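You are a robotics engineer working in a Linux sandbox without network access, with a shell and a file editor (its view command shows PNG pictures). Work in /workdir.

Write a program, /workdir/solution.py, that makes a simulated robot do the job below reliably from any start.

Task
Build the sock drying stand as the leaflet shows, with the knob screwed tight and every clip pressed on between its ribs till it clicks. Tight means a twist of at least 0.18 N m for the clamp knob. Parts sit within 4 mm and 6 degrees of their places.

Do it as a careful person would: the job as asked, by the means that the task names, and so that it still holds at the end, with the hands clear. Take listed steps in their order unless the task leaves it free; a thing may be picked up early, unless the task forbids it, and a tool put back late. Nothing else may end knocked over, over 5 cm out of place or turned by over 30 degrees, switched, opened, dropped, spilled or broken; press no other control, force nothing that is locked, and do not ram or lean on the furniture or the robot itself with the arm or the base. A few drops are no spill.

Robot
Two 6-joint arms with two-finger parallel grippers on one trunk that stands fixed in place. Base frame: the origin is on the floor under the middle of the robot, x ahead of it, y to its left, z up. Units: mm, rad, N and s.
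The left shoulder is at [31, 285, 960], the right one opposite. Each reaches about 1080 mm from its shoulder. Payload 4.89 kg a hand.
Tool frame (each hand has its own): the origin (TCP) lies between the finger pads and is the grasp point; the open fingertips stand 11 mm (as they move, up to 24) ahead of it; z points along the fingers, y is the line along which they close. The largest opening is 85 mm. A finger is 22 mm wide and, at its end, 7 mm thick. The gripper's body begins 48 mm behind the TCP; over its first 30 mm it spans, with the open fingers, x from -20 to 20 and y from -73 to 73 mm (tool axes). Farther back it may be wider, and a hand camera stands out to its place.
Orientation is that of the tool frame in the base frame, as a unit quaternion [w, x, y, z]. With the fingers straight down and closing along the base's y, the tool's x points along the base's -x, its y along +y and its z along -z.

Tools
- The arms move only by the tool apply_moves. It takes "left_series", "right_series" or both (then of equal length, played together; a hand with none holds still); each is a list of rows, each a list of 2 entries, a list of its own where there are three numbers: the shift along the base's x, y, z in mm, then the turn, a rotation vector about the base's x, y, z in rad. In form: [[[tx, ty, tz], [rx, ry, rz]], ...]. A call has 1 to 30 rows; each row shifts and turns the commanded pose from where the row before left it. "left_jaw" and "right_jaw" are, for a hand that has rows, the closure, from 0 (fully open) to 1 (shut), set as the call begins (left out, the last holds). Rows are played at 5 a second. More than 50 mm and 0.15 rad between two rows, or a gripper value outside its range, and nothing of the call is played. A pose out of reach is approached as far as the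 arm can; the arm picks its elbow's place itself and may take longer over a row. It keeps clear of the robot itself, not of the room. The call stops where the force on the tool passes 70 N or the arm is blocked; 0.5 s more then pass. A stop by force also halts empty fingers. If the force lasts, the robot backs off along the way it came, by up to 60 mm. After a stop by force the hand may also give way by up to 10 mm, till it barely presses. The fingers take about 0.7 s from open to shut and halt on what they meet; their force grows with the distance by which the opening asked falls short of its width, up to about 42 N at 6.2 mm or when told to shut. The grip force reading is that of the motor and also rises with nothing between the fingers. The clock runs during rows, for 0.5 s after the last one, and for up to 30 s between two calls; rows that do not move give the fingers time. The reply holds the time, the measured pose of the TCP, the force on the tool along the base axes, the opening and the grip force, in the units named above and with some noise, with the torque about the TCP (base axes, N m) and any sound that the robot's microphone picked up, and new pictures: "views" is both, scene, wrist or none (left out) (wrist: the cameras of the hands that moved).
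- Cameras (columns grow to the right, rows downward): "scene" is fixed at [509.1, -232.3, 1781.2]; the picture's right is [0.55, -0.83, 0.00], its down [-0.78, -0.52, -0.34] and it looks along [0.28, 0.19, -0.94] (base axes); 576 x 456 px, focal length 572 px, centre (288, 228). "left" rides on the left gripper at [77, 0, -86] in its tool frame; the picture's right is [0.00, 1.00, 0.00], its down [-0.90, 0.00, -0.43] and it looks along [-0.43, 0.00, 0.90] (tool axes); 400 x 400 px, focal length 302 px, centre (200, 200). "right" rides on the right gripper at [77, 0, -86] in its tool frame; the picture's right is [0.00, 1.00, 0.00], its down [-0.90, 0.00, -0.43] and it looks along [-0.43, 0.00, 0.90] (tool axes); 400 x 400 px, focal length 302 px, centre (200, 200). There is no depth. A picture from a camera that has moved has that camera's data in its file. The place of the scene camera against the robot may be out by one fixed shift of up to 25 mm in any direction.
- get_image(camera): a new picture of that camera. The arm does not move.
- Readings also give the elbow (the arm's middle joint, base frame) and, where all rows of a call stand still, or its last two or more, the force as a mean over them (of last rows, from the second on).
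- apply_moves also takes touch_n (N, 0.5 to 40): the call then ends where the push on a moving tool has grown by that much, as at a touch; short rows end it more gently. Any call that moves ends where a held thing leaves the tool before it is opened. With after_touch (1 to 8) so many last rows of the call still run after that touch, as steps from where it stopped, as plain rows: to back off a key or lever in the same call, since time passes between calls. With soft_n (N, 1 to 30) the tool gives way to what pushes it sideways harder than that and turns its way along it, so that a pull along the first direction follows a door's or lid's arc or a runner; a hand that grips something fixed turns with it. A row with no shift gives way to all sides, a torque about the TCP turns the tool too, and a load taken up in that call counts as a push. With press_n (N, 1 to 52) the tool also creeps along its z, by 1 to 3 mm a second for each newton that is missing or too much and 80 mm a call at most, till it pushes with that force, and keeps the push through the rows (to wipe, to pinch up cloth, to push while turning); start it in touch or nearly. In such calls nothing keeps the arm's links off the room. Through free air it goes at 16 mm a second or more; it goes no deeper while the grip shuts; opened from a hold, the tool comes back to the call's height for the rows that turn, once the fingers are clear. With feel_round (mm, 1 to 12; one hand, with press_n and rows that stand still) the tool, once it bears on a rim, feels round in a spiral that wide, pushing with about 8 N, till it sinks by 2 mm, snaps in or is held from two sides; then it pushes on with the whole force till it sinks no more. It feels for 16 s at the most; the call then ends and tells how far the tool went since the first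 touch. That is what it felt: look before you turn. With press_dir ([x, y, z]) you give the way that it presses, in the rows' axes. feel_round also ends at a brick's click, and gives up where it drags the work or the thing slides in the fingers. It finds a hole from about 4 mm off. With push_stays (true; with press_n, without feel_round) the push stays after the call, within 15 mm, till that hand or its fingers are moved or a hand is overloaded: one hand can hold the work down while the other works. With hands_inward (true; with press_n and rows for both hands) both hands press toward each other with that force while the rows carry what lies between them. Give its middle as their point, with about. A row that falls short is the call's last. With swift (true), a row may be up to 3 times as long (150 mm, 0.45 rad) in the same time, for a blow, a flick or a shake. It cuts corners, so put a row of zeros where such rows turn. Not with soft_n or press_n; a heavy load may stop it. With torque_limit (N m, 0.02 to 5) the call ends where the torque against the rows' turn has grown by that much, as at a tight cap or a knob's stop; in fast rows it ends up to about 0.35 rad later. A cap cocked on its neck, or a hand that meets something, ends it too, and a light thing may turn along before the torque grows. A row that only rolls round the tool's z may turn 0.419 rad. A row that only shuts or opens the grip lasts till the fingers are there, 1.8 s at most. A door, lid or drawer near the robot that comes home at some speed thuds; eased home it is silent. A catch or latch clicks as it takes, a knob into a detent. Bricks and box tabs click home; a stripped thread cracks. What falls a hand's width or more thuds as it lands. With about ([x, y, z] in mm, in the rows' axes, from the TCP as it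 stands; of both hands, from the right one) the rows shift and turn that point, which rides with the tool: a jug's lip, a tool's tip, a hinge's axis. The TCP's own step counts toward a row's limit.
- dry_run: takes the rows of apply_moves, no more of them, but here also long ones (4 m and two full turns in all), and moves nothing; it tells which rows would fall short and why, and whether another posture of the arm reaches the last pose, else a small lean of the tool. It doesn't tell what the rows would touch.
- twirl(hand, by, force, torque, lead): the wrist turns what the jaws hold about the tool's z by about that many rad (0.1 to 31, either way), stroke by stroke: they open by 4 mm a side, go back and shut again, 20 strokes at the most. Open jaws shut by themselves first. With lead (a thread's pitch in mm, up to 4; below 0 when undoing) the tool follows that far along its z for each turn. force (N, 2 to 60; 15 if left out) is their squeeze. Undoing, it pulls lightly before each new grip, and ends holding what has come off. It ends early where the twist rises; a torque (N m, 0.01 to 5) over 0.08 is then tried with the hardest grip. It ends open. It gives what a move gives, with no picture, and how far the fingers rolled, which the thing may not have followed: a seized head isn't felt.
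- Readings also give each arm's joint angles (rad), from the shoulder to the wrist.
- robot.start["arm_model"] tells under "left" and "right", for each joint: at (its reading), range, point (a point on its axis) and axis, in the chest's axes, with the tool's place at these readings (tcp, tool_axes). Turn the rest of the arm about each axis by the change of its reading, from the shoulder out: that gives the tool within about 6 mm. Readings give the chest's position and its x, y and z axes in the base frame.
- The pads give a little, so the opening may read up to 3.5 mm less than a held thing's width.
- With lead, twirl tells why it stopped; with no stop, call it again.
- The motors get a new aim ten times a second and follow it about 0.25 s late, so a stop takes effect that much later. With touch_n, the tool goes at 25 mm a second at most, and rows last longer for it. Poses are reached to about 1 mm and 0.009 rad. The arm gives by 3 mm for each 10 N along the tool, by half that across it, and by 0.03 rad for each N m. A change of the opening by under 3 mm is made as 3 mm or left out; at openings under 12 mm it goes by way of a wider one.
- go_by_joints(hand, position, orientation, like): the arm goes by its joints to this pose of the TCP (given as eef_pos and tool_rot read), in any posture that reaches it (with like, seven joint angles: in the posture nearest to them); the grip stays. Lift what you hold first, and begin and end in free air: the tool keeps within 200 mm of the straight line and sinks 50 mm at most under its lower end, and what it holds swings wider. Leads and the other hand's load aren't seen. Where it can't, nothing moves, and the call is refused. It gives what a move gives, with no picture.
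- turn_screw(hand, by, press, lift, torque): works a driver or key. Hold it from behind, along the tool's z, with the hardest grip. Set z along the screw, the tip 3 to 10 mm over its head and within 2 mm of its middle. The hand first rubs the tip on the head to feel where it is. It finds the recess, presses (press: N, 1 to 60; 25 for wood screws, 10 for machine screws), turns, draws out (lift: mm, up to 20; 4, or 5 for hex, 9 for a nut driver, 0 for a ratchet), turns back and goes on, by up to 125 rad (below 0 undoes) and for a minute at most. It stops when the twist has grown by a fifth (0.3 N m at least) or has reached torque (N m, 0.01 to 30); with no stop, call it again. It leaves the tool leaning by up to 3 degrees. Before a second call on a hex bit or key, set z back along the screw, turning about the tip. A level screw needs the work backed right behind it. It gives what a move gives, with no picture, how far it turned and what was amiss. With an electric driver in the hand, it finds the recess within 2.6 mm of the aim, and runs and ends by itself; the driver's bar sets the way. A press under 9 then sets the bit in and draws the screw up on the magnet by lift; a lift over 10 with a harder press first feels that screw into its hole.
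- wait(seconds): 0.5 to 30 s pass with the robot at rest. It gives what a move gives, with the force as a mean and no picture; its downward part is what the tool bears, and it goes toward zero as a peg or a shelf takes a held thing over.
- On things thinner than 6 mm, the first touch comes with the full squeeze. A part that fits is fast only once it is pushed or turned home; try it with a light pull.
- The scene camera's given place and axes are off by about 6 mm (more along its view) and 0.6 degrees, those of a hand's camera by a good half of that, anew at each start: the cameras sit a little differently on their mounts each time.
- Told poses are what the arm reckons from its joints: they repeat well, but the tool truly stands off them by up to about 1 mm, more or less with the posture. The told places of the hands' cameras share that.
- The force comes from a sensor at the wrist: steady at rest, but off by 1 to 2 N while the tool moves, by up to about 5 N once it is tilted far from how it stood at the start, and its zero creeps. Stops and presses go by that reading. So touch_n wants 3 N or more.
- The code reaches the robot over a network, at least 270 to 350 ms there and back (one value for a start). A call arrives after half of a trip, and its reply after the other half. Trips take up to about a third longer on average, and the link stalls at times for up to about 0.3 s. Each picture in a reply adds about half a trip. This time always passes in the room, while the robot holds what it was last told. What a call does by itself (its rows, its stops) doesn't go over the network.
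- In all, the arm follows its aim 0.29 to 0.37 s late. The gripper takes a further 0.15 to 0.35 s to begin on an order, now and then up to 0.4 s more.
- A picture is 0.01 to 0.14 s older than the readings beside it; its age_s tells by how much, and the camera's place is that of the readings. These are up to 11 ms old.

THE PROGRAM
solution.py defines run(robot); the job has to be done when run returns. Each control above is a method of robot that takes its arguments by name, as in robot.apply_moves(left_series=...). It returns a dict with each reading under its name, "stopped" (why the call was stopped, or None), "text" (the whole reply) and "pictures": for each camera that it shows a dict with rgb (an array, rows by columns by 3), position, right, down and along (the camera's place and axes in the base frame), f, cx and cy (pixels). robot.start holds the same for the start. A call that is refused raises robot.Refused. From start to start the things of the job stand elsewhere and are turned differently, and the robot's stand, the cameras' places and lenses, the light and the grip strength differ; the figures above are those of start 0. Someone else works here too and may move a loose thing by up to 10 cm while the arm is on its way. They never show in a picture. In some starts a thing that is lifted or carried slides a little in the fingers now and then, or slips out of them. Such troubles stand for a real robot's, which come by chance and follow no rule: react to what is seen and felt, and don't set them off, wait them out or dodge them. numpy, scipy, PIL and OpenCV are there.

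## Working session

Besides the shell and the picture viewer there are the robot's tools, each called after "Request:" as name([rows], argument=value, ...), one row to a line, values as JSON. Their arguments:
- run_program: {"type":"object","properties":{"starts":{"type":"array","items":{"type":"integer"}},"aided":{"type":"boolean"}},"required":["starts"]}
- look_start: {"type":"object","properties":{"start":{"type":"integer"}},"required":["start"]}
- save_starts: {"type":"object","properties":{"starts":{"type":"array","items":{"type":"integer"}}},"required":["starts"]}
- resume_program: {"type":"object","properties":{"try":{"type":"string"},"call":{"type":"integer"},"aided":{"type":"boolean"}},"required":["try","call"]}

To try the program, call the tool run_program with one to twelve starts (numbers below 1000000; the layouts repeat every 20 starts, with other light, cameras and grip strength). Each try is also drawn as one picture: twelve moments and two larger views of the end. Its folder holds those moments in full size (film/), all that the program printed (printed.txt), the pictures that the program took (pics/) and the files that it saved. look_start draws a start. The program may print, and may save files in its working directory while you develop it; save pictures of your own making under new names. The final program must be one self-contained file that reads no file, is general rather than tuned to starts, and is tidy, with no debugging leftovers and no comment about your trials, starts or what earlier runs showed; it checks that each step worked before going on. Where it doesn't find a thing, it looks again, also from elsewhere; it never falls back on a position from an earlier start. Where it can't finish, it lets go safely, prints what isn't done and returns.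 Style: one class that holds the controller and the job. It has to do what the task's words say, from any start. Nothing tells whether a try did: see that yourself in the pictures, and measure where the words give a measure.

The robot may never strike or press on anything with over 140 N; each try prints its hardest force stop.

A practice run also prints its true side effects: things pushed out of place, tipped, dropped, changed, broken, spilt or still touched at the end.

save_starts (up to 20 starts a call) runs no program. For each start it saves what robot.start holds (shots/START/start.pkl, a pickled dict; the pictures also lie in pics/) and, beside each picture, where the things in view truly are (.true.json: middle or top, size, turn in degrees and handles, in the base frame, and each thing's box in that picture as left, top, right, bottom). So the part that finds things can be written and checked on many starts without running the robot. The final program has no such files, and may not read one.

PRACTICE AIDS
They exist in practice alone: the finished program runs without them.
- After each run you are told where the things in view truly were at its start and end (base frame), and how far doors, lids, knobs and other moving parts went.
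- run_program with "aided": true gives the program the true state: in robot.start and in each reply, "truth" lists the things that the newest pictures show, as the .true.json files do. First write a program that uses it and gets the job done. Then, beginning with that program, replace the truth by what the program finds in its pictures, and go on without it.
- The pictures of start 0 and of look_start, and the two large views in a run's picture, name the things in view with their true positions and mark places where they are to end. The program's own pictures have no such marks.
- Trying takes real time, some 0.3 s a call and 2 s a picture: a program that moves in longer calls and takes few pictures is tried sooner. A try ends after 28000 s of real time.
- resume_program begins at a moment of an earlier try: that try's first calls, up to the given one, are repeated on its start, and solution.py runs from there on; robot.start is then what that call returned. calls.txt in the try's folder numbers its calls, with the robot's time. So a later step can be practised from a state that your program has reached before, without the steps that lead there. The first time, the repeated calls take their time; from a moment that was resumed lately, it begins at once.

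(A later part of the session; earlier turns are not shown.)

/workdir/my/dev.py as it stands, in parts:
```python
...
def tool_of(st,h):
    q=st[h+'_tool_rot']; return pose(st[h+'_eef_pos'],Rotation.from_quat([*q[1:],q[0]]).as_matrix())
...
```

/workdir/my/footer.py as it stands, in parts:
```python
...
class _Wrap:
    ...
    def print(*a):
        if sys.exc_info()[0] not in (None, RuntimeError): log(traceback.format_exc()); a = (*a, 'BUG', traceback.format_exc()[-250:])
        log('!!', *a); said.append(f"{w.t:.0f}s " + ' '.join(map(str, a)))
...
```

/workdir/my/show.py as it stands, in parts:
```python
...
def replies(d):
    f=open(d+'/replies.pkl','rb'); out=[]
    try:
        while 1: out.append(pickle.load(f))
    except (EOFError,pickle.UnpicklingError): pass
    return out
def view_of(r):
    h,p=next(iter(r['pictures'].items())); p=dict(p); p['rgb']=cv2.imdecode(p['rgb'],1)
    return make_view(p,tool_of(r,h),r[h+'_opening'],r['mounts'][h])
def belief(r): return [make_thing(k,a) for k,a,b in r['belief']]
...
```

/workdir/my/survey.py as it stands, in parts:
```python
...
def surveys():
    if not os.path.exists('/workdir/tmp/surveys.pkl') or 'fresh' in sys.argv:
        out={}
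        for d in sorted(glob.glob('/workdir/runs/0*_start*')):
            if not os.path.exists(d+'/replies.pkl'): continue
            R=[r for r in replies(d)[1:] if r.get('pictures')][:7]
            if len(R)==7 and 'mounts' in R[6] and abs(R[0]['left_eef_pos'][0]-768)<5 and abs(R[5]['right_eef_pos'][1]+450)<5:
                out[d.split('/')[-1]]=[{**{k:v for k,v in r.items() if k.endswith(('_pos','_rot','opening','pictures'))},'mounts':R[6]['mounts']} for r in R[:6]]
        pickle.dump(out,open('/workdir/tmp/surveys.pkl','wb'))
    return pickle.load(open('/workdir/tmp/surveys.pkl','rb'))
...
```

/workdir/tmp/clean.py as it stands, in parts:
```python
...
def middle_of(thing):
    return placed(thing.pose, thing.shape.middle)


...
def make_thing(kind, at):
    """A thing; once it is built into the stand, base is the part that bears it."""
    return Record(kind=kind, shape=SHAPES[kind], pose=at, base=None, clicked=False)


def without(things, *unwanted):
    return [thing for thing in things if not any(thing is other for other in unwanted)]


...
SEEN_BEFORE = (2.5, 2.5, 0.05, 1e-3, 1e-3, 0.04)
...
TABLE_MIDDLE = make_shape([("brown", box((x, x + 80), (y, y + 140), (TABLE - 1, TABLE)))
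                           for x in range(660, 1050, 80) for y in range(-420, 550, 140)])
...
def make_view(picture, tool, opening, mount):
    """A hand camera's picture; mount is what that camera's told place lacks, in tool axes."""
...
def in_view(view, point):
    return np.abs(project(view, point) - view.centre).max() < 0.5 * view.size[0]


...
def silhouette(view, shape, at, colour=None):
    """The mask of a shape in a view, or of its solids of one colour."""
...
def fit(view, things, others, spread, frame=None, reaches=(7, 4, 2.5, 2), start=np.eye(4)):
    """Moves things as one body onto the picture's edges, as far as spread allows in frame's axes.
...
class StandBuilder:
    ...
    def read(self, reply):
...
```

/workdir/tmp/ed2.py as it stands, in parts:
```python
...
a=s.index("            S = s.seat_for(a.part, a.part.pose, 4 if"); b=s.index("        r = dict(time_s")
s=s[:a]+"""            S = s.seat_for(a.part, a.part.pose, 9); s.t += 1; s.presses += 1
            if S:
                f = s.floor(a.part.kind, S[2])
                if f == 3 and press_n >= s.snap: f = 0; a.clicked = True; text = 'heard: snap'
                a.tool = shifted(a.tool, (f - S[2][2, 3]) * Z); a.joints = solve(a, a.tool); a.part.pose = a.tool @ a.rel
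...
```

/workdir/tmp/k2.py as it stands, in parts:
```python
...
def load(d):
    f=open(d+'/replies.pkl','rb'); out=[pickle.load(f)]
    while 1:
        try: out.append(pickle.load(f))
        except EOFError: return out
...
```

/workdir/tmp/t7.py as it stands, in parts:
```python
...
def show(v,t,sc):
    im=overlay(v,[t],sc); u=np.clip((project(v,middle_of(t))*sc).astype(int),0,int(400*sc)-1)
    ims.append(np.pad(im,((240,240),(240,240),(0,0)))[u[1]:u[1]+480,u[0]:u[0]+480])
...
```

```bash
cd /workdir; sed -n 471,943p src/d_job.py
```

```text
        for cost, arm, grasp, k in by_cost(options)[:1500]:
            at = poses[k]
            corners = placed(at, part.shape.corners)[:, :2]
            if k in refused or (corners < self.area[0]).any() or (corners > self.area[1]).any():
                continue
            points = placed(at, part_points(kind))
            if min([distance_to(thing, points).min() for thing in things] + [self.off_track(points).min()]) < 10:
                refused.add(k)
            elif station(arm, kind, at, grasp, future):
                if not suits or suits(part, at):
                    return Record(cost=cost, part=part, arm=arm, grasp=grasp, meeting=None, seat=None, spot=at)
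                refused.add(k)
        return None

    def plan_rake(self, part, suits=None):
        """A way to draw a part that no grasp gets at to where one may, or to a place that is sure to suit."""
        things = without(self.things, part)
        options = [(hook.cost + apart(middle_of(part), arm.base) / 50 - length / 50 + self.whim(), arm, hook, length)
                   for arm in self.arms for hook in hooks(part, arm.base) if hook.whole or not suits
                   for length in (45, 75, 110)]
        for cost, arm, hook, length in by_cost(options):
            tool, shifts = part.pose @ hook.pose, np.linspace(0, length * hook.pull, 8)
            joints, points = solve(arm, [shifted(tool, shift) for shift in shifts], STRETCHED), hook.points + shifts[:, None]
            if np.isnan(joints).any() or repeats(tool, self.in_vain) or points[-1, :, 0].min() < self.area[0][0]:
                continue
            gaps = np.min([distance_to(thing, points.reshape(-1, 3)) for thing in things], 0).reshape(8, -1).min(1)
            if gaps.min() > min(gaps[0], 0) - 1 and clearance(body(arm, joints, 0), things).min() > 2:
                back = way_out(arm, tool, -tool[:3, 2], 48, self.things, 0)
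                if back is not None and (not suits or suits(part, shifted(part.pose, 0.85 * shifts[-1]))):
                    return Record(cost=cost, part=part, arm=arm, hook=hook, back=back, shift=shifts[-1])
        return None

    def plan(self, kind):
        """The next move towards seating a part of this kind, by the simplest means that there is."""
        def one_step_left(part, at):
            return self.plan_direct(part, at) or (kind == "arm" and self.plan_handover(part, at))

        def within_grasp(part, at):
            return any(station(arm, kind, at, grasp, without(self.things, part))
                       for _, arm, grasp, _ in by_cost(self.picks(part, at)))

        parts = self.loose(kind)
        neighbours = [thing for thing in without(self.loose(), *parts)
                      if any(distance_to(thing, [middle_of(part)])[0] < 110 for part in parts)]
        means = ((parts, lambda part: self.plan_direct(part, part.pose)),
                 (parts * (kind == "arm"), lambda part: self.plan_handover(part, part.pose)),
                 (parts, lambda part: self.plan_set_down(part, self.picks(part, part.pose), one_step_left)),
                 (parts * (kind != "arm"), lambda part: self.plan_handover(part, part.pose)),
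                 (parts, lambda part: self.plan_set_down(part, self.picks(part, part.pose))),
                 (parts, lambda part: self.plan_rake(part, within_grasp)),
                 ([part for part in parts if not self.picks(part, part.pose)], self.plan_rake),
                 (neighbours, lambda part: self.plan_set_down(part, self.picks(part, part.pose))),
                 (parts, self.plan_rake))
        for candidates, planner in means:
            plans = list(filter(None, map(planner, candidates)))
            if plans:
                return min(plans, key=lambda plan: plan.cost)
        self.lose(*parts)
        raise RuntimeError(f"no hand can get at the {kind}")

    def off_track(self, points, site=None):
        """How far points lie from the track along which the foot has yet to slide."""
        start, end = self.foot.pose[:3, 3], (self.site if site is None else site)[:3, 3]
        return np.min([apart(points, point) for point in np.linspace(start, end, 12)], 0) - 85

    def choose_site(self):
        """Picks a place for the stand that both hands reach all round, with the fewest parts to clear away."""
        foot = self.foot.pose
        outlines = [(thing.kind in SEATS, placed(thing.pose, part_points(thing.kind)))
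                    for thing in without(self.things, self.foot)]
        options = []
        for point in box(np.arange(0, 101, 15) + max(self.area[0][0] + 75, 715), np.arange(-90, 61, 15), (TABLE,)):
            cost = max(apart(point, arm.base) - 810 + 30 * arm.mirror[1] for arm in self.arms) / 20
            for movable, points in outlines:
                track = self.off_track(points, pose(point)).min()
                cost += (max(track < 12, ramp(apart(points.mean(0), point), 210, 130)) if movable else 20 * (track < 15))
            options.append((cost, point))
        _, point = by_cost(options)[0]
        turned = (SITE_HEADING - heading_of(foot) + QUARTER / 2) % QUARTER - QUARTER / 2
        self.site = pose(point, (heading_of(foot) + turned) * Z)

    def out_of_the_way(self, part, at):
        """Whether a part in this pose is off the foot's track, and can be taken from beside the stand."""
        if self.off_track(placed(at, part_points(part.kind))).min() < 10:
            return False
        fixed = finished_stand(self.site) + self.of_kind("leaflet", "batten", "wall")
        return (part.kind in ("pole", "hub") or apart(placed(at, part.shape.middle), self.site[:3, 3]) > 260
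                or any(station(arm, part.kind, at, grasp, fixed)
                       for _, arm, grasp, _ in by_cost(self.picks(part, at)) if grasp.final or grasp.cost < 1.3))

    # ------------------------------------------------------------------------ handling

    def take(self, arm, part, grasp):
        """From a pose behind it, closes the fingers on a part."""
        tool, start = part.pose @ grasp.pose, arm.tool
        behind = shifted(tool, -tool[:3, 2] * norm((tool - start)[:3, 3]))
        if np.isnan(solve(arm, [behind, tool])).any():
            raise RuntimeError(f"the {part.kind} lies out of reach")
        if self.feel_along(arm, behind, tool) < 3:
            self.move(arm, opening=0)
            least, most = dict(foot=(-3.5, 7), arm=(-1.3, 1.3)).get(part.kind, (-3.5, 2.5))
            if least < arm.opening - grasp.width < most:
                offset = (inverse(tool) @ arm.tool)[:3, 3] * (1, 0, 1)
                arm.part, arm.grasp = part, Record(pose=grasp.pose @ pose(offset), width=grasp.width)
                part.clicked = False
                return
            self.in_vain.append(part.pose)
            self.move(arm, opening=grasp.width + SLACK)
        self.in_vain.append(tool)
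        self.move(arm, straight(arm.tool, behind, 25))
        if not self.other(arm).part:
            self.doubt(tool[:3, 3], 45)
            self.lose(part)
        raise RuntimeError(f"the fingers did not get the {part.kind}")

    def release(self, arm):
        """Lets go and draws back along the fingers.  Gives the view from there."""
        opening, arm.part = arm.grasp.width + SLACK, None
        direction = -arm.tool[:3, 2]
        back = way_out(arm, arm.tool, direction, 48, self.things, opening, None, self.spheres(self.other(arm)), 0)
        way = straight(arm.tool, shifted(arm.tool, 60 * direction) if back is None else back, 20)
        self.move(arm, opening=opening)
        return self.move(arm, way, still=2, look=True)

    def carry_out(self, plan):
        """Picks a part up, hands it over if need be, and seats it or sets it down."""
        arm, part = plan.arm, plan.part
        if part.kind == "pole" and plan.seat:
            self.see_socket(arm if plan.meeting is None else self.other(arm))
        stops = station(arm, part.kind, part.pose, plan.grasp, without(self.things, part))
        if not stops:
            raise RuntimeError(f"the way to the {part.kind} is barred")
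        self.use(arm)
        before = part.pose
        self.see_lying(self.travel(arm, stops.back, plan.grasp.width + SLACK), part)
        if rows_needed([before, part.pose])[0] > 0.2:
            stops = station(arm, part.kind, part.pose, plan.grasp, without(self.things, part))
            if not stops:
                return
        self.take(arm, part, plan.grasp)
        lead = stops.above
        if plan.meeting is not None:
            arm, lead = self.hand_over(arm, plan, lead), None
        if plan.seat:
            self.seat_part(arm, plan.seat, lead)
        else:
            self.set_down(arm, plan.spot, lead)

    def rake(self, plan):
        arm, part = plan.arm, plan.part
        self.use(arm)
        self.see_lying(self.travel(arm, plan.back, 0), part)
        tool = part.pose @ plan.hook.pose
        if np.isnan(solve(arm, tool)).any():
            raise RuntimeError(f"the {part.kind} lies out of reach")
        self.feel_along(arm, shifted(tool, 40 * unit(Z - tool[:3, 2])), tool)
        self.feel_along(arm, shifted(arm.tool, plan.shift))
        self.in_vain.append(tool)    # unless the part has gone along, and so needs another hook anyway
        self.displace(part, pose((arm.tool - tool)[:3, 3] * (0.7, 0.7, 0)))
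        self.lose(part)
        self.move(arm, straight(arm.tool, shifted(arm.tool, 60 * Z), 20))

    def hand_over(self, giver, plan, lead):
        """Passes a part to the other hand, and gives that hand."""
        part, taker = giver.part, self.other(giver)
        self.see_held(self.travel(giver, plan.meeting @ giver.grasp.pose, lead=lead), giver)
        tool, opening = part.pose @ plan.take.pose, plan.take.width + SLACK
        back = way_out(taker, tool, -tool[:3, 2], 48, self.things, opening, None, self.spheres(giver), 0)
        if back is None:
            raise RuntimeError("the hands cannot meet")
        view = self.travel(taker, back, opening)
        if giver.opening < giver.grasp.width - 5:
            giver.part = None
            self.lose(part)
            raise RuntimeError(f"the {part.kind} slipped out of the hand")
        hiding = [Record(shape=gripper_shape(round(giver.opening)), pose=giver.tool)]
        if not matches(self.refit(view, part, OFFERED, part.pose, hiding=hiding)):
            self.refit(view, part, SWUNG, between_pads(giver), SLIDES + SWINGS, hiding)
        giver.grasp.pose = inverse(part.pose) @ giver.tool
        self.take(taker, part, plan.take)
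        self.release(giver)
        self.use(taker)
        return taker

    def set_down(self, arm, at, lead=None):
        part = arm.part
        stops = station(arm, part.kind, at, arm.grasp, without(self.things, part))
        rise = (stops.above - at @ arm.grasp.pose)[:3, 3] if stops else 70 * Z
        self.see_held(self.travel(arm, shifted(at @ arm.grasp.pose, rise), lead=lead), arm)
        tool = at @ arm.grasp.pose
        if self.feel_along(arm, shifted(tool, rise), shifted(tool, -3 * Z)) > 12 and len(self.shunned) < 8:
            self.shunned.append(at[:3, 3])
            self.move(arm, straight(arm.tool, shifted(tool, rise), 25))
            self.lose(*[thing for thing in without(self.loose(), part) if distance_to(thing, [at[:3, 3]])[0] < 80])
            raise RuntimeError(f"something lies where the {part.kind} was to go")
        view = self.release(arm)
        part.pose = at
        self.see_lying(view, part)

    def seat_part(self, arm, option, lead):
        """Puts the held part into its seat, lets go, and looks whether it sits there."""
        part, where = arm.part, SEATS[arm.part.kind]
        for again in (False, True):
            at = seat_pose(part.kind, option.base, option.place)
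            stops = seat_station(arm, part.kind, at, arm.grasp, without(self.things, part))
            if not stops:
                raise RuntimeError(f"the {part.kind} sits askew in the hand")
            view = self.travel(arm, stops.above, lead=lead)
            self.see_held(view, arm, again)
            if not self.see_stand(view):
                self.lose(self.foot)
                raise RuntimeError("the stand is not where it was")
            tool, lead = seat_pose(part.kind, option.base, option.place) @ arm.grasp.pose, None
            if rows_needed([at @ arm.grasp.pose, tool])[0] > 0.8:    # the stand has shifted
                continue
            if self.push_home(arm, tool) and (part.kind not in CLIPS or self.click_on(arm, option.base)):
                break
            self.ease_off(arm)
            lead = shifted(arm.tool, ((tool - arm.tool)[2, 3] + where.entry + 14) * Z)
            if self.feel_along(arm, lead) > 14 + where.rim * (part.kind in CLIPS):
                break    # a light pull does not lift it, so it may be home after all
        else:
            self.squared = False
            raise RuntimeError(f"the {part.kind} does not go into its seat")
        view = self.release(arm)
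        part.pose, part.base = option.base.pose @ option.place, option.base
        self.see_stand(view)
        if not (part.clicked or self.shows_seated(view, part)):
            part.base = None
            self.lose(part)
            raise RuntimeError(f"the {part.kind} did not stay in its seat")

    def push_home(self, arm, tool):
        """Lowers the held part into its seat.  Tells whether it went all the way.

        Each time that it meets the rim instead, it is tried where the seat then most likely is.
        """
        kind, where, start = arm.part.kind, SEATS[arm.part.kind], (tool @ inverse(arm.grasp.pose))[:3, 3]
        offsets, odds = search_odds(tool, (0.1, 2) if kind in CLIPS else (1.7, 1.1))
        allowed, rim, spot = 3.5 if kind == "knob" else 7, where.rim, tool
        self.move(arm, straight(arm.tool, shifted(tool, (where.entry + 6) * Z), 15), still=2)
        self.feel_along(arm, shifted(tool, (rim + 2) * Z), step=4)
        rows = []
        for _ in range(int(14 / where.window ** 2) + 2):
            height = (arm.tool - tool)[2, 3]
            if rows or height > rim + 4:
                window = where.window if height < where.rim + 10 else 2.5
                odds *= 1 - 0.8 * np.exp(-(apart(offsets, arm.part.pose[:3, 3] - start) / window) ** 2)
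                spot = shifted(tool, offsets.reshape(-1, 3)[cv2.GaussianBlur(odds, (0, 0), 2.8 * window).argmax()])
                rim = max(rim, height) if height < where.rim + 10 else rim
                height = max(rim, height) + 4
                rows = [shifted(arm.tool, (height - (arm.tool - tool)[2, 3]) * Z), shifted(spot, height * Z)]
            rows += [shifted(spot, z * Z) for z in (*np.arange(height, height - 8, -1.5), *np.arange(height - 9, -7, -3))]
            self.move(arm, rows, touch_n=4.5)
            if (arm.tool - tool)[2, 3] < rim - 4:
                if (arm.tool - tool)[2, 3] > allowed + rim - where.rim and kind not in CLIPS:
                    self.press(arm, 12)
                    self.move(arm)
                return (arm.tool - tool)[2, 3] < allowed + rim - where.rim or kind in CLIPS
        return False

    def press(self, arm, force):
        if not arm.part.clicked:
            self.move(arm, still=5, press_n=force, press_dir=[0, 0, -1])

    def ease_off(self, arm, lift=0.0):
        """Takes the push off the held part, and lifts it by so much."""
        push = max(self.reply[f"{arm.name}_contact_force"][2], 0)
        self.move(arm, [shifted(arm.tool, (push / STIFFNESS + lift) * Z)])

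    def click_on(self, arm, base):
        """Presses the held clip on.  Without a click it may stand on a rib, so it is tried beside that place."""
        clip, origin, outward = arm.part, arm.tool[:3, 3], base.pose[:3, 0]
        self.press(arm, 20)
        for force, nudge in zip((20, 20, *[32] * 6), (2.2, -2.2, 0, 4.4, 2.2, -2.2, -4.4, 6.6)):
            if not clip.clicked:
                self.ease_off(arm, 3)
            if not clip.clicked:
                self.move(arm, [shifted(arm.tool, (origin + nudge * outward - arm.tool[:3, 3]) * (1, 1, 0))])
                self.press(arm, force)
        return clip.clicked

    def slide_foot(self):
        """Draws the foot by its socket to the stand's site, and works it square between the fingers."""
        foot = self.foot
        things = without(self.things, foot)
        for _, arm, grasp, _ in by_cost(self.picks(foot, foot.pose)):
            start, end = foot.pose @ grasp.pose, self.site @ grasp.pose
            joints, opening = solve(arm, straight(start, end, 20), SPARE), grasp.width + SLACK
            back = way_out(arm, start, -start[:3, 2], 72, self.things, opening)
            if back is not None and np.isfinite(joints).all() and clearance(body(arm, joints, opening), things).min() > 5:
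                break
        else:
            raise RuntimeError("no hand can slide the foot")
        self.use(arm)
        self.see_lying(self.travel(arm, back, opening), foot)
        self.take(arm, foot, grasp)
        end = self.site @ arm.grasp.pose
        self.move(arm, straight(arm.tool, end, 14))
        for _ in range(3):
            self.move(arm, [end @ pose(y * Y) for y in (5, 10, 10, 3, -3, -10, -10, -5, 0)], still=2)
            if arm.opening < grasp.width + 0.4:
                break
        self.squared = arm.opening < grasp.width + 0.9 or self.setbacks > 3
        view = self.release(arm)
        foot.pose = pose(foot.pose[:3, 3] * (1, 1, 0) + TABLE * Z, heading_of(foot.pose) * Z)
        if not self.squared:
            raise RuntimeError("the foot sits askew in the hand")
        self.see_lying(view, foot, SQUARED)

    def tighten(self):
        """Screws the knob down stroke by stroke, till it resists with the twist that is wanted."""
        knob = self.of_kind("knob")[0]
        arm = min(self.arms, key=lambda arm: apart(arm.base, knob.pose[:3, 3]) - 30 * (arm is self.busy))
        grasp = next(grasp for grasp in grasps("knob", np.eye(4), -np.inf) if grasp.final)
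        tools = [pose(knob.pose[:3, 3] + 4.5 * Z, k * QUARTER * Z) @ grasp.pose for k in range(4)]
        tool, joints = min(zip(tools, solve(arm, tools)), key=lambda pair: np.nan_to_num(abs(pair[1][5]), nan=9))
        tool, opening = tool @ pose(rotation=(-SWING - arm.mirror[1] * joints[5]) * Z), grasp.width + SLACK
        self.use(arm)
        self.travel(arm, shifted(tool, 45 * Z), opening, look=False)
        if self.feel_along(arm, tool) > 3:
            raise RuntimeError("the fingers do not get round the knob")
        for _ in range(10):
            idle = self.reply[f"{arm.name}_wrist_torque"][2]
            self.move(arm, opening=0)
            if abs(arm.opening - grasp.width) > 6:
                break
            sink = -Z * min(PITCH * SWING / np.pi, (inverse(knob.base.pose) @ knob.pose)[2, 3] - 216)
            tool, knob.pose = shifted(tool, sink), shifted(knob.pose, sink)
            self.tight = self.stroke(arm, tool, idle)
            if self.tight:
                break
            self.move(arm, opening=opening)
            self.roll(arm, tool, -2 * SWING, ROW_ROLL)
        arm.grasp = grasp
        view = self.release(arm)
        if not self.tight:
            raise RuntimeError("the knob does not get tight")
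        self.square_up(knob)
        self.see_stand(view)

    def roll(self, arm, tool, by, step, **options):
        """Rolls the wrist, at most to the end of a stroke that began at tool.  Gives how far it went."""
        start = arm.mirror[1] * arm.joints[5]
        end = np.clip(start + by, -SWING, SWING)
        angles = np.linspace(start, end, int(abs(end - start) / step + 0.999) + 1) + SWING
        self.move(arm, [tool @ pose(rotation=angle * Z) for angle in angles], **options)
        return arm.mirror[1] * arm.joints[5] - start

    def stroke(self, arm, tool, idle):
        """Turns the gripped knob by one stroke, in small steps near the thread's end or after a stop.

        Tells whether it then holds the twist, with the hand at rest.
        """
        twist, small_steps = 0.0, 0
        for _ in range(45):
            if arm.mirror[1] * arm.joints[5] > SWING - 0.1:
                break
            free_run, before = 2 * np.pi * THREAD / PITCH - 1.5 - self.screwed, twist
            gently = small_steps > 0 or twist > 0.1 or free_run < 0.3
            if gently:
                self.screwed += self.roll(arm, tool, 0.13 if twist > 0.05 else 0.26, 0.13, still=2)
            else:
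                self.screwed += self.roll(arm, tool, free_run, ROW_ROLL, torque_limit=TIGHT)
            twist = self.reply[f"{arm.name}_wrist_torque"][2] - idle
            if gently and self.screwed > 25 and (twist > TIGHT or 0.21 < twist < before + 0.02):
                return True
            small_steps = 2 if self.reply["stopped"] else small_steps - 1
        return False

    def square_up(self, knob):
        """The tight knob has pressed the hub and the arms level."""
        for part in self.built(*PLAY):
            height = PLAY[part.kind][0]
            level = pose(placed(part.pose, height * Z) - height * Z, heading_of(part.pose) * Z)
            self.displace(part, level @ inverse(part.pose))
        knob.pose = knob.base.pose @ pose(216 * Z)

    def inspect(self):
        """Looks the finished stand over from above; a clip that is gone has to be found again."""
        view = self.look_at(middle_of(self.of_kind("hub")[0]), 250)
        if view and self.see_stand(view):
            for clip in self.of_kind(*CLIPS):
                if not self.shows_seated(view, clip):
                    clip.base = None
                    self.lose(clip)
        self.inspected = not self.lost

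    # ------------------------------------------------------------------------ the course of the job

    def step(self):
        """Does the next thing that is due.  Tells whether there was any."""
        holder = next((arm for arm in self.arms if arm.part), None)
        due = [kind for kind in SEATS if self.loose(kind)]
        if self.area is None:
            self.survey()
        elif holder:
            self.put_away(holder)
        elif self.lost:
            self.search()
        elif self.site is None:
            self.choose_site()
        elif "pole" in due and self.clear_site():
            pass
        elif not self.tight and set(due) <= set(CLIPS):
            self.tighten()
        elif due:
            plan = self.plan(due[0])
            (self.rake if hasattr(plan, "hook") else self.carry_out)(plan)
        elif not self.inspected:
            self.inspect()
        else:
            return False
        return True

    def clear_site(self):
        """Moves one part out of the way, or else the foot to its site.  Tells whether there was need."""
        parts = [part for part in self.loose() if not self.out_of_the_way(part, part.pose)]
        plans = [self.plan_set_down(part, self.picks(part, part.pose), self.out_of_the_way) for part in parts]
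        if any(plans):
            self.carry_out(min(filter(None, plans), key=lambda plan: plan.cost))
            return True
        if not self.squared or apart(self.foot.pose[:3, 3], self.site[:3, 3]) > 10:
            self.slide_foot()
            return True
        return False

    def put_away(self, arm):
        """Frees a hand of the part that a setback has left in it."""
        plan = arm.part is not self.foot and self.plan_set_down(arm.part, [(0, arm, arm.grasp, arm.joints)])
        if plan:
            self.use(arm)
            self.set_down(arm, plan.spot)
            self.lose(plan.part)    # it may have been mistaken, so it is looked at afresh
        else:
            self.let_go(arm)

    def let_go(self, arm):
        """Lowers a held part till something bears it, and opens the hand."""
        part = arm.part
        self.feel_along(arm, shifted(arm.tool, (TABLE - 3 - placed(part.pose, part.shape.corners)[:, 2].min()) * Z))
        self.release(arm)
        self.lose(part)

    def attempt(self, action, *arguments):
        """Gives an action's result, or counts a setback and gives True."""
        try:
            return action(*arguments)
        except Exception as trouble:
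            print(f"Setback: {trouble}.")
            self.setbacks += 1
            return True

    def build(self):
        for _ in range(MOST_STEPS):
            setbacks = self.setbacks
            if not self.attempt(self.step) or self.setbacks >= MOST_SETBACKS:
                break
            for arm in self.arms * (self.setbacks > setbacks):
                self.attempt(self.back_off, arm)
        for arm in self.arms:
            if arm.part:
                self.attempt(self.let_go, arm)
            self.attempt(self.back_off, arm)
            self.attempt(self.park, arm)
        undone = [f"{missing} x {kind}" for kind in SEATS
                  if (missing := COUNTS[kind] - len(self.built(kind)))]
        undone += ["the knob is not tight"] * (not self.tight)
        print("Not done: " + ", ".join(undone) + "." if undone else "The stand is built.")


def run(robot):
    StandBuilder(robot).build()
```

```bash
cd /workdir; cat my/sh.sh; cat my/show.py | head -40; my/sh.sh 320 1,75 230 | grep -v '^    #' | head -60
```

```text
#!/bin/bash
# sh.sh RUNDIR RANGE : compact lines of a log
sed -n "$2p" $(ls -d /workdir/runs/*_start$1/log.txt | tail -1) | sed 's/ cpu[0-9.]*//; s/ *\(left\|right\) joints allow.*//; s/, /,/g; s/stopped in row/ST/; s/(.* hand): the force.*//; s/.views.: .wrist./V/; s/.\(left\|right\)_jaw.: /j/; s/.touch_n.: 4.5/T/' | cut -c1-${3:-170}; echo
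"""show.py folder n1 n2 ... : pictures of calls with the belief of the NEXT picture-less overlay"""
exec(open('/workdir/my/dev.py').read())
def replies(d):
    f=open(d+'/replies.pkl','rb'); out=[]
    try:
        while 1: out.append(pickle.load(f))
    except (EOFError,pickle.UnpicklingError): pass
    return out
def view_of(r):
    h,p=next(iter(r['pictures'].items())); p=dict(p); p['rgb']=cv2.imdecode(p['rgb'],1)
    return make_view(p,tool_of(r,h),r[h+'_opening'],r['mounts'][h])
def belief(r): return [make_thing(k,a) for k,a,b in r['belief']]
if __name__=='__main__' and len(sys.argv)>1:
    ims=[]; ov=True; sc=1.3
    for a in sys.argv[1:]:
        if a=='-n': ov=False
        elif a.startswith('x'): sc=float(a[1:])
        elif not a.isdigit():
            d=a if '/' in a else sorted(glob.glob(f'/workdir/runs/*_start{a[1:]}'))[-1]; R={r['n']:r for r in replies(d)[1:]}
        else:
            r=R[int(a)]; v=view_of(r); im=overlay(v,belief(r) if ov else [],sc); cv2.putText(im,d.split('/')[-1][-8:]+' #'+a,(4,14),0,.5,(0,255,0),1); ims.append(im)
    cv2.imwrite('/workdir/tmp/a.png',grid(ims,min(len(ims),max(1,int(1650/(400*sc))))))
survey 
search 
  restore foot@[884.0,-57.0,740.0] -> None err[-0.4,0.2,-0.0] yaw36/-145.0 tilt0/0
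carry_out plan(hub@[687.0,-124.0,740.0] up[-0.0,-0.0,1.0] right w58 dir[-0.0,-0.0,-1.0] cost2.1 SETDOWN@[839.4,-328.8,740.0] hd-30.0 up[0.0,0.0,1.0])
  refit hub@[687.0,-124.0,740.0] -> fit(n291 s0.33 w0.36) err[1.5,-1.0,-0.0] yaw-3/87.0 tilt0/0
!! Setback: the hub is not where it was.
search 
  found_seated hub@[687.0,-124.0,740.0] -> False err[1.5,-1.0,-0.0] yaw-3/87.0 tilt0/0
  second_look hub@[684.0,-122.0,740.0] -> [684.0,-122.4,740.0] hd86.4 up[0.0,-0.0,1.0] err[-1.0,0.6,-0.0] yaw86/87.0 tilt0/0
  restore hub@[684.0,-122.0,740.0] -> None err[-1.0,0.6,-0.0] yaw86/87.0 tilt0/0
carry_out plan(hub@[684.0,-122.0,740.0] up[0.0,-0.0,1.0] right w58 dir[0.0,0.0,-1.0] cost2.8 SETDOWN@[839.4,-328.8,740.0] hd60.0 up[0.0,0.0,1.0])
  refit hub@[684.0,-122.0,740.0] -> fit(n288 s0.29 w0.34) err[-1.0,0.6,-0.0] yaw86/87.0 tilt0/0
!! Setback: the hub is not where it was.
search 
  found_seated hub@[684.0,-122.0,740.0] -> False err[-1.0,0.6,-0.0] yaw86/87.0 tilt0/0
  refit batten@[870.0,326.0,740.0] -> fit(n93 s0.61 w0.52) 
  refit batten@[868.0,324.0,740.0] -> fit(n117 s0.95 w0.87) 
  refit batten@[867.0,322.0,740.0] -> fit(n128 s0.98 w0.98) 
!! Setback: the hub is nowhere to be seen.
search 
  found_seated hub@[684.0,-122.0,740.0] -> False err[-1.0,0.6,-0.0] yaw86/87.0 tilt0/0
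  second_look hub@[685.0,-123.0,740.0] -> [684.8,-123.3,740.0] hd87.1 up[0.0,0.0,1.0] err[-0.2,-0.3,-0.0] yaw87/87.0 tilt0/0
  restore hub@[685.0,-123.0,740.0] -> None err[-0.2,-0.3,-0.0] yaw87/87.0 tilt0/0
carry_out plan(hub@[685.0,-123.0,740.0] up[0.0,0.0,1.0] right w58 dir[0.01,0.26,-0.97] cost3.3 SETDOWN@[839.4,-328.8,740.0] hd60.0 up[0.0,0.0,1.0])
  refit hub@[687.0,-122.0,740.0] -> fit(n272 s0.42 w0.52) err[1.6,0.7,-0.0] yaw86/87.0 tilt0/0
take right hub@[687.0,-122.0,740.0] .
set_down right [839.4,-328.8,740.0] hd60.0 up[0.0,0.0,1.0] [684.6,-127.0,837.8] hd87.1 up[-0.26,0.0,-0.97]
** dropped on purpose
!! Setback: the hub slipped out of the hand.
search 
  found_seated hub@[839.0,-329.0,812.0] -> False err[154.1,-205.8,71.6] yaw60/87.0 tilt0/0
  refit batten@[870.0,326.0,740.0] -> fit(n100 s0.63 w0.54) 
```

```bash
cd /workdir; grep -n "wrist\|'views'" runs/017_start320/log.txt | cut -c1-60 | head -30; cat my/cshow.py | head -30
```

```text
2:    #1 t2.7 cpu0.0 l n9 {'views': 'wrist', 'left_jaw': 0.0
3:    #2 t5.3 cpu0.1 l n7 {'views': 'wrist', 'left_jaw': 0.0
4:    #3 t7.9 cpu0.0 l n7 {'views': 'wrist', 'left_jaw': 0.0
5:    #4 t11.0 cpu0.2 r n9 {'views': 'wrist', 'right_jaw': 0
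6:    #5 t13.6 cpu0.0 r n7 {'views': 'wrist', 'right_jaw': 0
7:    #6 t16.2 cpu0.0 r n7 {'views': 'wrist', 'right_jaw': 0
10:    #8 t28.5 cpu0.0 r n12 {'views': 'wrist', 'right_jaw':
13:    #9 t32.1 cpu1.0 r n7 {'views': 'wrist', 'right_jaw': 
18:    #10 t35.0 cpu0.2 r n8 {'views': 'wrist', 'right_jaw':
19:    #11 t37.2 cpu0.2 r n4 {'views': 'wrist', 'right_jaw':
20:    #12 t40.4 cpu0.2 r n9 {'views': 'wrist', 'right_jaw':
24:    #13 t43.2 cpu0.5 r n6 {'views': 'wrist', 'right_jaw':
29:    #14 t45.7 cpu0.2 r n6 {'views': 'wrist', 'right_jaw':
30:    #15 t49.8 cpu0.1 r n14 {'views': 'wrist', 'right_jaw'
31:    #16 t52.7 cpu0.1 r n8 {'views': 'wrist', 'right_jaw':
32:    #17 t56.7 cpu0.1 r n14 {'views': 'wrist', 'right_jaw'
33:    #18 t59.8 cpu0.1 r n9 {'views': 'wrist', 'right_jaw':
35:    #19 t63.7 cpu0.2 r n13 {'views': 'wrist', 'right_jaw'
36:    #20 t66.8 cpu0.1 r n9 {'views': 'wrist', 'right_jaw':
38:    #22 t73.2 cpu0.0 l n14 {'views': 'wrist', 'left_jaw':
40:    #24 t80.1 cpu0.0 r n11 {'views': 'wrist', 'right_jaw'
42:    #26 t85.5 cpu0.0 l n7 {'views': 'wrist', 'left_jaw': 
44:    #27 t88.6 cpu0.1 l n9 {'views': 'wrist', 'left_jaw': 
46:    #28 t91.7 cpu0.2 l n9 {'views': 'wrist', 'left_jaw': 
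47:    #29 t94.2 cpu0.1 l n6 {'views': 'wrist', 'left_jaw': 
51:    #30 t99.3 cpu0.2 l n19 {'views': 'wrist', 'left_jaw':
53:    #32 t107.5 cpu0.0 r n11 {'views': 'wrist', 'right_jaw
57:    #33 t112.0 cpu0.6 r n14 {'views': 'wrist', 'right_jaw
68:    #37 t127.6 cpu0.1 r n7 {'views': 'wrist', 'right_jaw'
69:    #38 t131.7 cpu0.2 r n14 {'views': 'wrist', 'right_jaw
"""cshow.py 246l 112#5 ...: picture and colour maps"""
exec(open('/workdir/my/show.py').read().split("if __name__")[0])
ims=[]
for a in sys.argv[1:]:
    if '#' in a:
        s,n=a.split('#'); v=view_of({r['n']:r for r in replies(sorted(glob.glob(f'/workdir/runs/*_start{s}'))[-1])[1:]}[int(n)])
    else:
        h=HANDS[a[-1]=='r']; st=pickle.load(open(f'/workdir/shots/{a[:-1]}/start.pkl','rb')); v=make_view(st['pictures'][h],tool_of(st,h),85,0*X)
    im=np.hstack([v.rgb[...,::-1].astype(np.uint8),mapimg(v)]); cv2.putText(im,a,(4,14),0,.5,(0,255,0),1); ims.append(im)
cv2.imwrite('/workdir/tmp/a.png',grid(ims,2))
```

```bash
cd /workdir; export OPENBLAS_NUM_THREADS=1; python3 my/cshow.py 320#9 320#13 320#37 320#14
```

```text
(no output)
```

View /workdir/tmp/a.png

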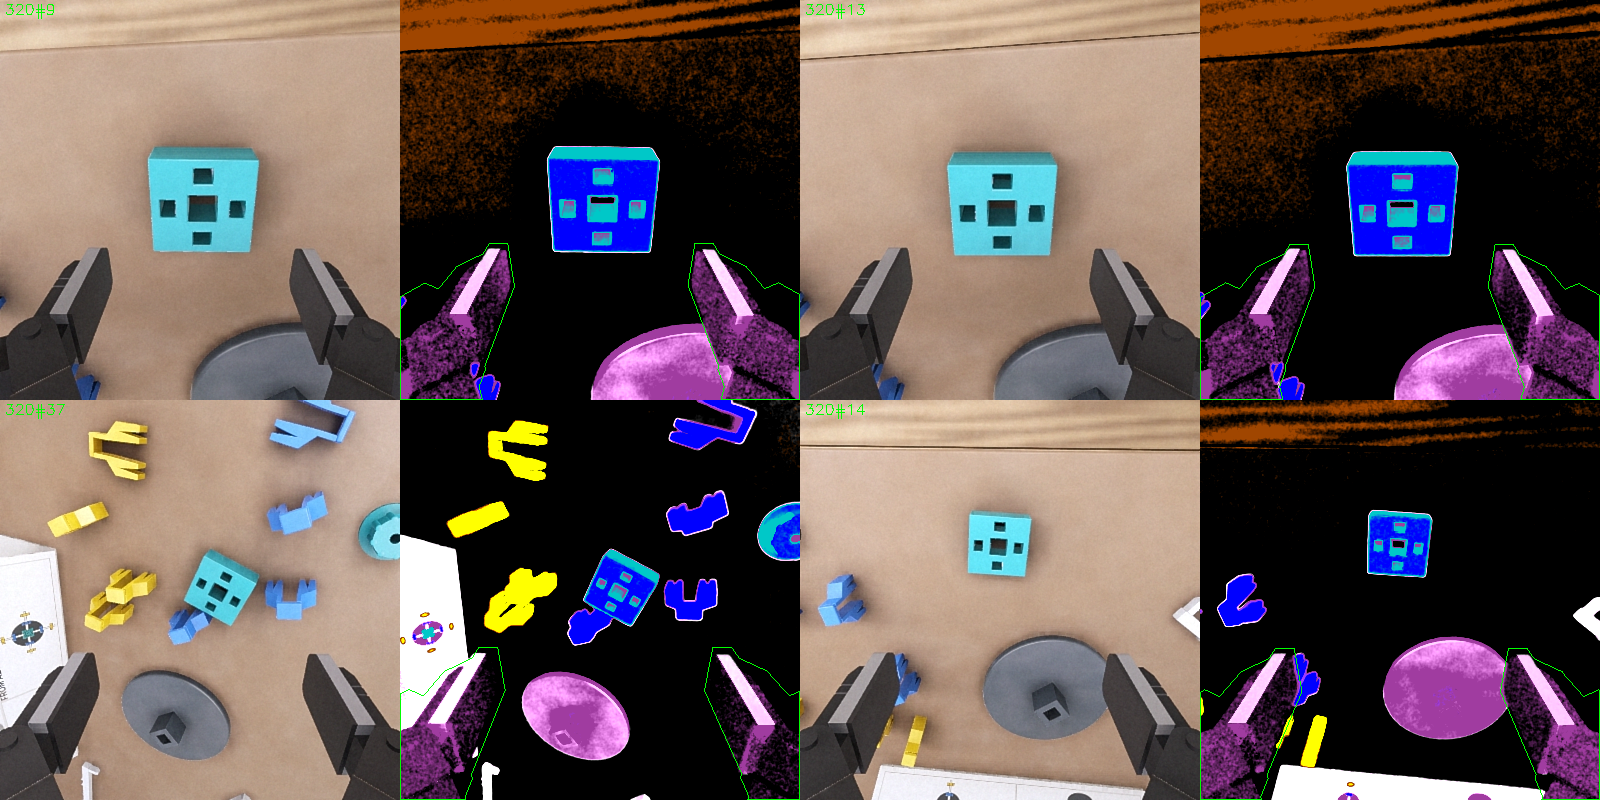

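```bash
cd /workdir; cat my/colour.py; cat my/dev.py | head -60; ls shots | wc -l; du -sh runs shots; df -h /workdir | tail -1
```

```text
"""colour.py [build]: recall of the colour maps and edge share of known things in all saved start pictures"""
exec(open('/workdir/my/lights.py').read().split("if __name__")[0])
import collections, multiprocessing
def mid(t): return middle_of(t) if t.kind!='arm' else placed(t.pose,(62,0,-1.5))
S=list(starts())
def view(n,h,st,mount=0*X): return make_view(st['pictures'][h],tool_of(st,h),85,mount)
def visible(v,m):
    px=project(v,np.array(m)); return abs(px[0]-200)<165 and 25<px[1]<370 and (px[1]<215 or abs(px[0]-200)<95)
def build(lay):
    LAY=pickle.load(open('my/layouts.pkl','rb')); lib={}; out=[]; SS=[s for s in S if s[0]%20==lay]
    known=[make_thing(k,a) for k,a in LAY.get(lay,[])]
    extra=[t for t in known if t.kind in('batten','leaflet')]
    V=[]
    for n,h,st,T in SS:
        e,sh=mount_error(view(n,h,st)); V.append((e*(sh>.6),view(n,h,st,e*(sh>.6))))
    if not extra:
        for (n,h,st,T),(e,v) in zip(SS,V):
            if h=='left' and not extra: extra=find([v],'batten',[],1)
    for (n,h,st,T),(e,v) in zip(SS,V):
        for t in T:
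            key=tuple(t['centre']); k=kind_of(t); m=np.array(t['centre'])
            if key in lib: continue
            c=[x for x in known if x.kind==k and norm(mid(x)-m)<8]
            if not c and visible(v,m): c=find([v],k,extra+[x for x in lib.values()],1,m)
            for x in c:
                if norm(mid(x)-m)<9 and abs(describe(x)[1]-t['tilt'])<6: lib[key]=make_thing(k,shifted(x.pose,(m-mid(x))*(1,1,0)))
    for (n,h,st,T),(e,v) in zip(SS,V):
        th=[x for x in lib.values() if visible(v,middle_of(x))]
        if not th: continue
        r=fit(v,th,[v.gripper]+without(list(lib.values()),*th),(8,8,2,.01,.01,.01),reaches=(10,7,4,2.5))
        out.append(dict(n=n,h=h,mount=e,things=[(x.kind,r.motion@x.pose) for x in list(lib.values())+extra],missing=[t['centre'] for t in T if tuple(t['centre']) not in lib]))
    return out
def work(c):
    st=next(s[2] for s in S if s[0]==c['n']); v=view(c['n'],c['h'],st,c['mount']); th=[make_thing(k,a) for k,a in c['things']]; out=[]; name=f"{c['n']}{c['h'][0]}"
    for t in th:
        if t.kind=='leaflet' or not visible(v,middle_of(t)) or any(apart(m,middle_of(t))<70 for m in c['missing']): continue
        oth=without(th,t); r=fit(v,[t],[v.gripper]+oth,SEEN_BEFORE if t.kind!='batten' else ON_TABLE); x=make_thing(t.kind,r.motion@t.pose)
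        a=coverage(v,evidence(v,t.kind,oth),x,oth)
        if r.count>25: out.append((t.kind,r.share,a[0]/max(a[1],1),name,a[0]/LEAST_AREA[t.kind]))
    P=at_height(v,np.indices((400,400))[::-1].transpose(1,2,0),TABLE); on=(P[...,0]>660)&(P[...,0]<990)&(P[...,1]>-420)&(P[...,1]<560)
    m=silhouette(v,v.gripper.shape,v.gripper.pose)
    for t in th: m|=silhouette(v,t.shape,t.pose)
    for q in c['missing']: on&=apart(P,q)>110
    if not any(t.kind=='batten' for t in th): on&=P[...,1]<150
    on&=cv2.dilate(m,np.ones((13,13),np.uint8))==0
    if on.sum()>2000: out.append(('table',1-max(v.maps[k][on].mean() for k in ('white','yellow','blue','teal','grey')),1-v.maps['tan'][on].mean(),name,1))
    return out
if __name__=='__main__':
  with multiprocessing.Pool(2) as p:
    if 'build' in sys.argv: pickle.dump(sum(p.map(build,range(20),1),[]),open('tmp/colour.pkl','wb'))
    C=pickle.load(open('tmp/colour.pkl','rb')); O=sum(p.map(work,C,8),[])
  G=collections.defaultdict(list)
  for o in O: G[o[0]].append(o)
  for k in sorted(G):
    s,c,ar=(np.array([o[j] for o in G[k]]) for j in (1,2,4))
    print(f'{k:7s} n{len(s):4d} share',np.percentile(s,[1,5,50]).round(2),*[f'{o[3]}:{o[1]:.2f}' for o in sorted(G[k],key=lambda o:o[1])[:4]],'| cover',np.percentile(c,[1,5,50]).round(2),*[f'{o[3]}:{o[2]:.2f}' for o in sorted(G[k],key=lambda o:o[2])[:4]],'| area',np.percentile(ar,[1,5,50]).round(1))
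import sys,glob,pickle,time
exec(''.join(open(f).read() for f in sorted(glob.glob('/workdir/src/[a-d]_*.py'))))
def tool_of(st,h):
    q=st[h+'_tool_rot']; return pose(st[h+'_eef_pos'],Rotation.from_quat([*q[1:],q[0]]).as_matrix())
def load(run):
    return pickle.load(open(f'/workdir/runs/{run}/shots.pkl','rb'))
def vw(sh,mount=(0,0,0)):
    h=sh['cam']; return make_view(sh['pic'],tool_of(sh['state'],h),sh['state'][h+'_opening'],np.array(mount,float))
def grid(ims,cols):
    ims=list(ims)
    while len(ims)%cols: ims.append(np.zeros_like(ims[0]))
    return np.vstack([np.hstack(ims[k:k+cols]) for k in range(0,len(ims),cols)])
COL=dict(blue=(255,0,0),teal=(200,200,0),yellow=(0,255,255),white=(255,255,255),grey=(160,60,160),tan=(0,70,160))
def mapimg(v):
    o=np.zeros(v.rgb.shape,np.float32)
    for k,c in COL.items(): o+=v.maps[k][...,None]*np.array(c,np.float32)
    o=np.clip(o,0,255).astype(np.uint8)
    g=silhouette(v,v.gripper.shape,v.gripper.pose); cv2.drawContours(o,cv2.findContours(g,cv2.RETR_LIST,cv2.CHAIN_APPROX_NONE)[0],-1,(0,255,0),1)
    return o

def truth_of(S):
    out={}
    for sh in S:
        T=sh['truth']; T=T['things'] if isinstance(T,dict) else T
        for t in T or []: out[(t['name'],tuple(np.round(np.array(t['centre'])/8)))]=t
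    return list(out.values())
def kind_of(t): return t['name'].split()[0] if 'clip' in t['name'] else t['name'].split()[-1]
def overlay(v,things,scale=2,others=None):
    im=cv2.resize(v.rgb[...,::-1].astype(np.uint8),None,fx=scale,fy=scale,interpolation=cv2.INTER_CUBIC)
    for t in things:
        L=outlines(v,[t],[o for o in (others if others is not None else things+[v.gripper]) if o is not t])
        for p in L.pixels:
            x,y=((p+.5)*scale).astype(int); im[y:y+1+(scale>2),x:x+1+(scale>2)]=(0,0,255)
    return im
def mounts(S):
    M={}
    for h in HANDS:
        r=[mount_error(vw(sh)) for sh in S if sh['cam']==h and sh['state'][h+'_opening']>84][:3]
        if r: M[h]=np.median([x[0] for x in r],0)
    return M
COUNT=dict(foot=1,batten=1,hub=1,pole=1,knob=1,arm=4,blue=4,yellow=4)
def describe(t):
    R=t.pose[:3,:3]; tilt=np.degrees(np.arccos(np.clip(R[2,2],-1,1)))
    return np.degrees(np.arctan2(R[1,0],R[0,0])),tilt
100
2.1G	runs
250M	shots
/dev/vda        252G  6.0G   76G   8% /
```

```bash
cd /workdir; export OPENBLAS_NUM_THREADS=1; cat > my/tb.py <<'EOF'
"""collect interior pixels of teal, blue, yellow, white things from saved starts and runs"""
exec(open('/workdir/my/show.py').read().split("if __name__")[0])
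import multiprocessing, os
def table_of(v):
    log=np.log(cv2.GaussianBlur(v.rgb,(0,0),0.6)+4); red,blue,light=log[...,0]-log[...,1],log[...,2]-log[...,1],log.mean(2)
    on=silhouette(v,TABLE_MIDDLE,np.eye(4))>0
    table=np.array([.2,-.26,5]); brown=(red>.03)&(blue<-.05)&(blue>-.6)&(light>4.2); brown&=on|((brown&on).sum()<2000)
    for _ in range(2):
        if brown.sum()>2000: table=np.array([np.median(x[brown]) for x in (red,blue,light)])
        brown&=(red>table[0]-.08)&(blue<table[1]+.09)
    return log,table
def grab(v,th,name):
    out=[]; log,table=table_of(v); rng=np.random.default_rng(0)
    for t in th:
        if t.kind not in('hub','knob','blue','yellow','arm') or not in_view(v,middle_of(t)) or (middle_of(t)-v.eye)@v.axes[2]<30: continue
        oth=[v.gripper]+without(th,t)
        r=fit(v,[t],oth,SEEN_BEFORE)
        if r.count<30 or (r.share<.6 and not (t.kind=='hub' and r.share>.25 and r.count>200)): continue
        x=make_thing(t.kind,r.motion@t.pose); m=cv2.erode(silhouette(v,x.shape,x.pose),np.ones((5,5),np.uint8))
        for o in oth:
            if o.kind not in('wall','leaflet','batten','foot') if hasattr(o,'kind') else 1: m&=1-cv2.dilate(silhouette(v,o.shape,o.pose),np.ones((7,7),np.uint8))
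        px=np.argwhere(m)
        if len(px)<20: continue
        px=px[rng.choice(len(px),40)]
        out.append((t.kind,name,table,log[px[:,0],px[:,1]]))
    return out
def run_work(d):
    out=[]
    try: R=[r for r in replies(d)[1:] if r.get('pictures') and 'belief' in r]
    except Exception: return out
    for r in R[6::3]:
        out+=grab(view_of(r),[t for t in belief(r) if t.kind!='wall'],d.split('start')[-1]+'#'+str(r['n']))
    return out
def shot_work(c):
    st=pickle.load(open(f"shots/{c['n']}/start.pkl",'rb')); v=make_view(st['pictures'][c['h']],tool_of(st,c['h']),85,c['mount'])
    return grab(v,[make_thing(k,a) for k,a in c['things']],f"{c['n']}{c['h'][0]}")
if __name__=='__main__':
    with multiprocessing.Pool(2) as p:
        O=sum(p.map(shot_work,pickle.load(open('tmp/colour.pkl','rb')),8),[])
        O+=sum(p.map(run_work,[d for d in sorted(glob.glob('runs/0*_start*')) if os.path.exists(d+'/replies.pkl')],1),[])
    pickle.dump(O,open('tmp/tb.pkl','wb')); print(len(O))
EOF
time python3 my/tb.py; python3 -c "import matplotlib; print(matplotlib.__version__)"
```

```text
4926
real	0m47.749s
user	1m29.796s
sys	0m1.980s
Traceback (most recent call last):
  File "<string>", line 1, in <module>
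    import matplotlib; print(matplotlib.__version__)
    ^^^^^^^^^^^^^^^^^
ModuleNotFoundError: No module named 'matplotlib'
```

```bash
cd /workdir; export OPENBLAS_NUM_THREADS=1; cat > my/tb2.py <<'EOF'
import pickle,numpy as np,cv2
O=pickle.load(open('tmp/tb.pkl','rb'))
COL=dict(hub=(200,200,0),knob=(200,200,0),blue=(255,60,60),yellow=(0,255,255),arm=(255,255,255))
rows=[]
bins=[(4,4.9),(4.9,5.25),(5.25,5.4),(5.4,5.5),(5.5,6)]
for mode in (0,1):
  ims=[]
  for lo,hi in bins:
    im=np.zeros((330,330,3),np.uint8)
    def px(r,b): return (np.clip((r+1.0)*280,0,329).astype(int), np.clip((0.75-b)*280,0,329).astype(int))
    for g in np.arange(-1,.3,.1):
        x,_=px(np.array(g),np.array(0)); im[:,x]=70 if abs(g)<.01 else 30
    for g in np.arange(-.4,.8,.1):
        _,y=px(np.array(0),np.array(g)); im[y]=70 if abs(g)<.01 else 30
    for kind,name,table,L in O:
        if kind=='yellow': continue
        red,blue,mx=L[:,0]-L[:,1],L[:,2]-L[:,1],L.max(1)
        if mode:
            gain=.46/np.clip(table[0]-table[1]+.12,.28,.46); red,blue=gain*(red-table[0])+.2,gain*(blue-table[1])-.26
        k=(mx>lo)&(mx<=hi); x,y=px(red[k],blue[k]); im[y,x]=COL[kind]
    cv2.putText(im,f"{'corr' if mode else 'raw'} {lo}-{hi}",(4,14),0,.45,(0,255,0),1); ims.append(im)
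  rows.append(np.hstack(ims))
cv2.imwrite('tmp/a.png',np.vstack(rows))
EOF
python3 my/tb2.py
```

```text
(no output)
```

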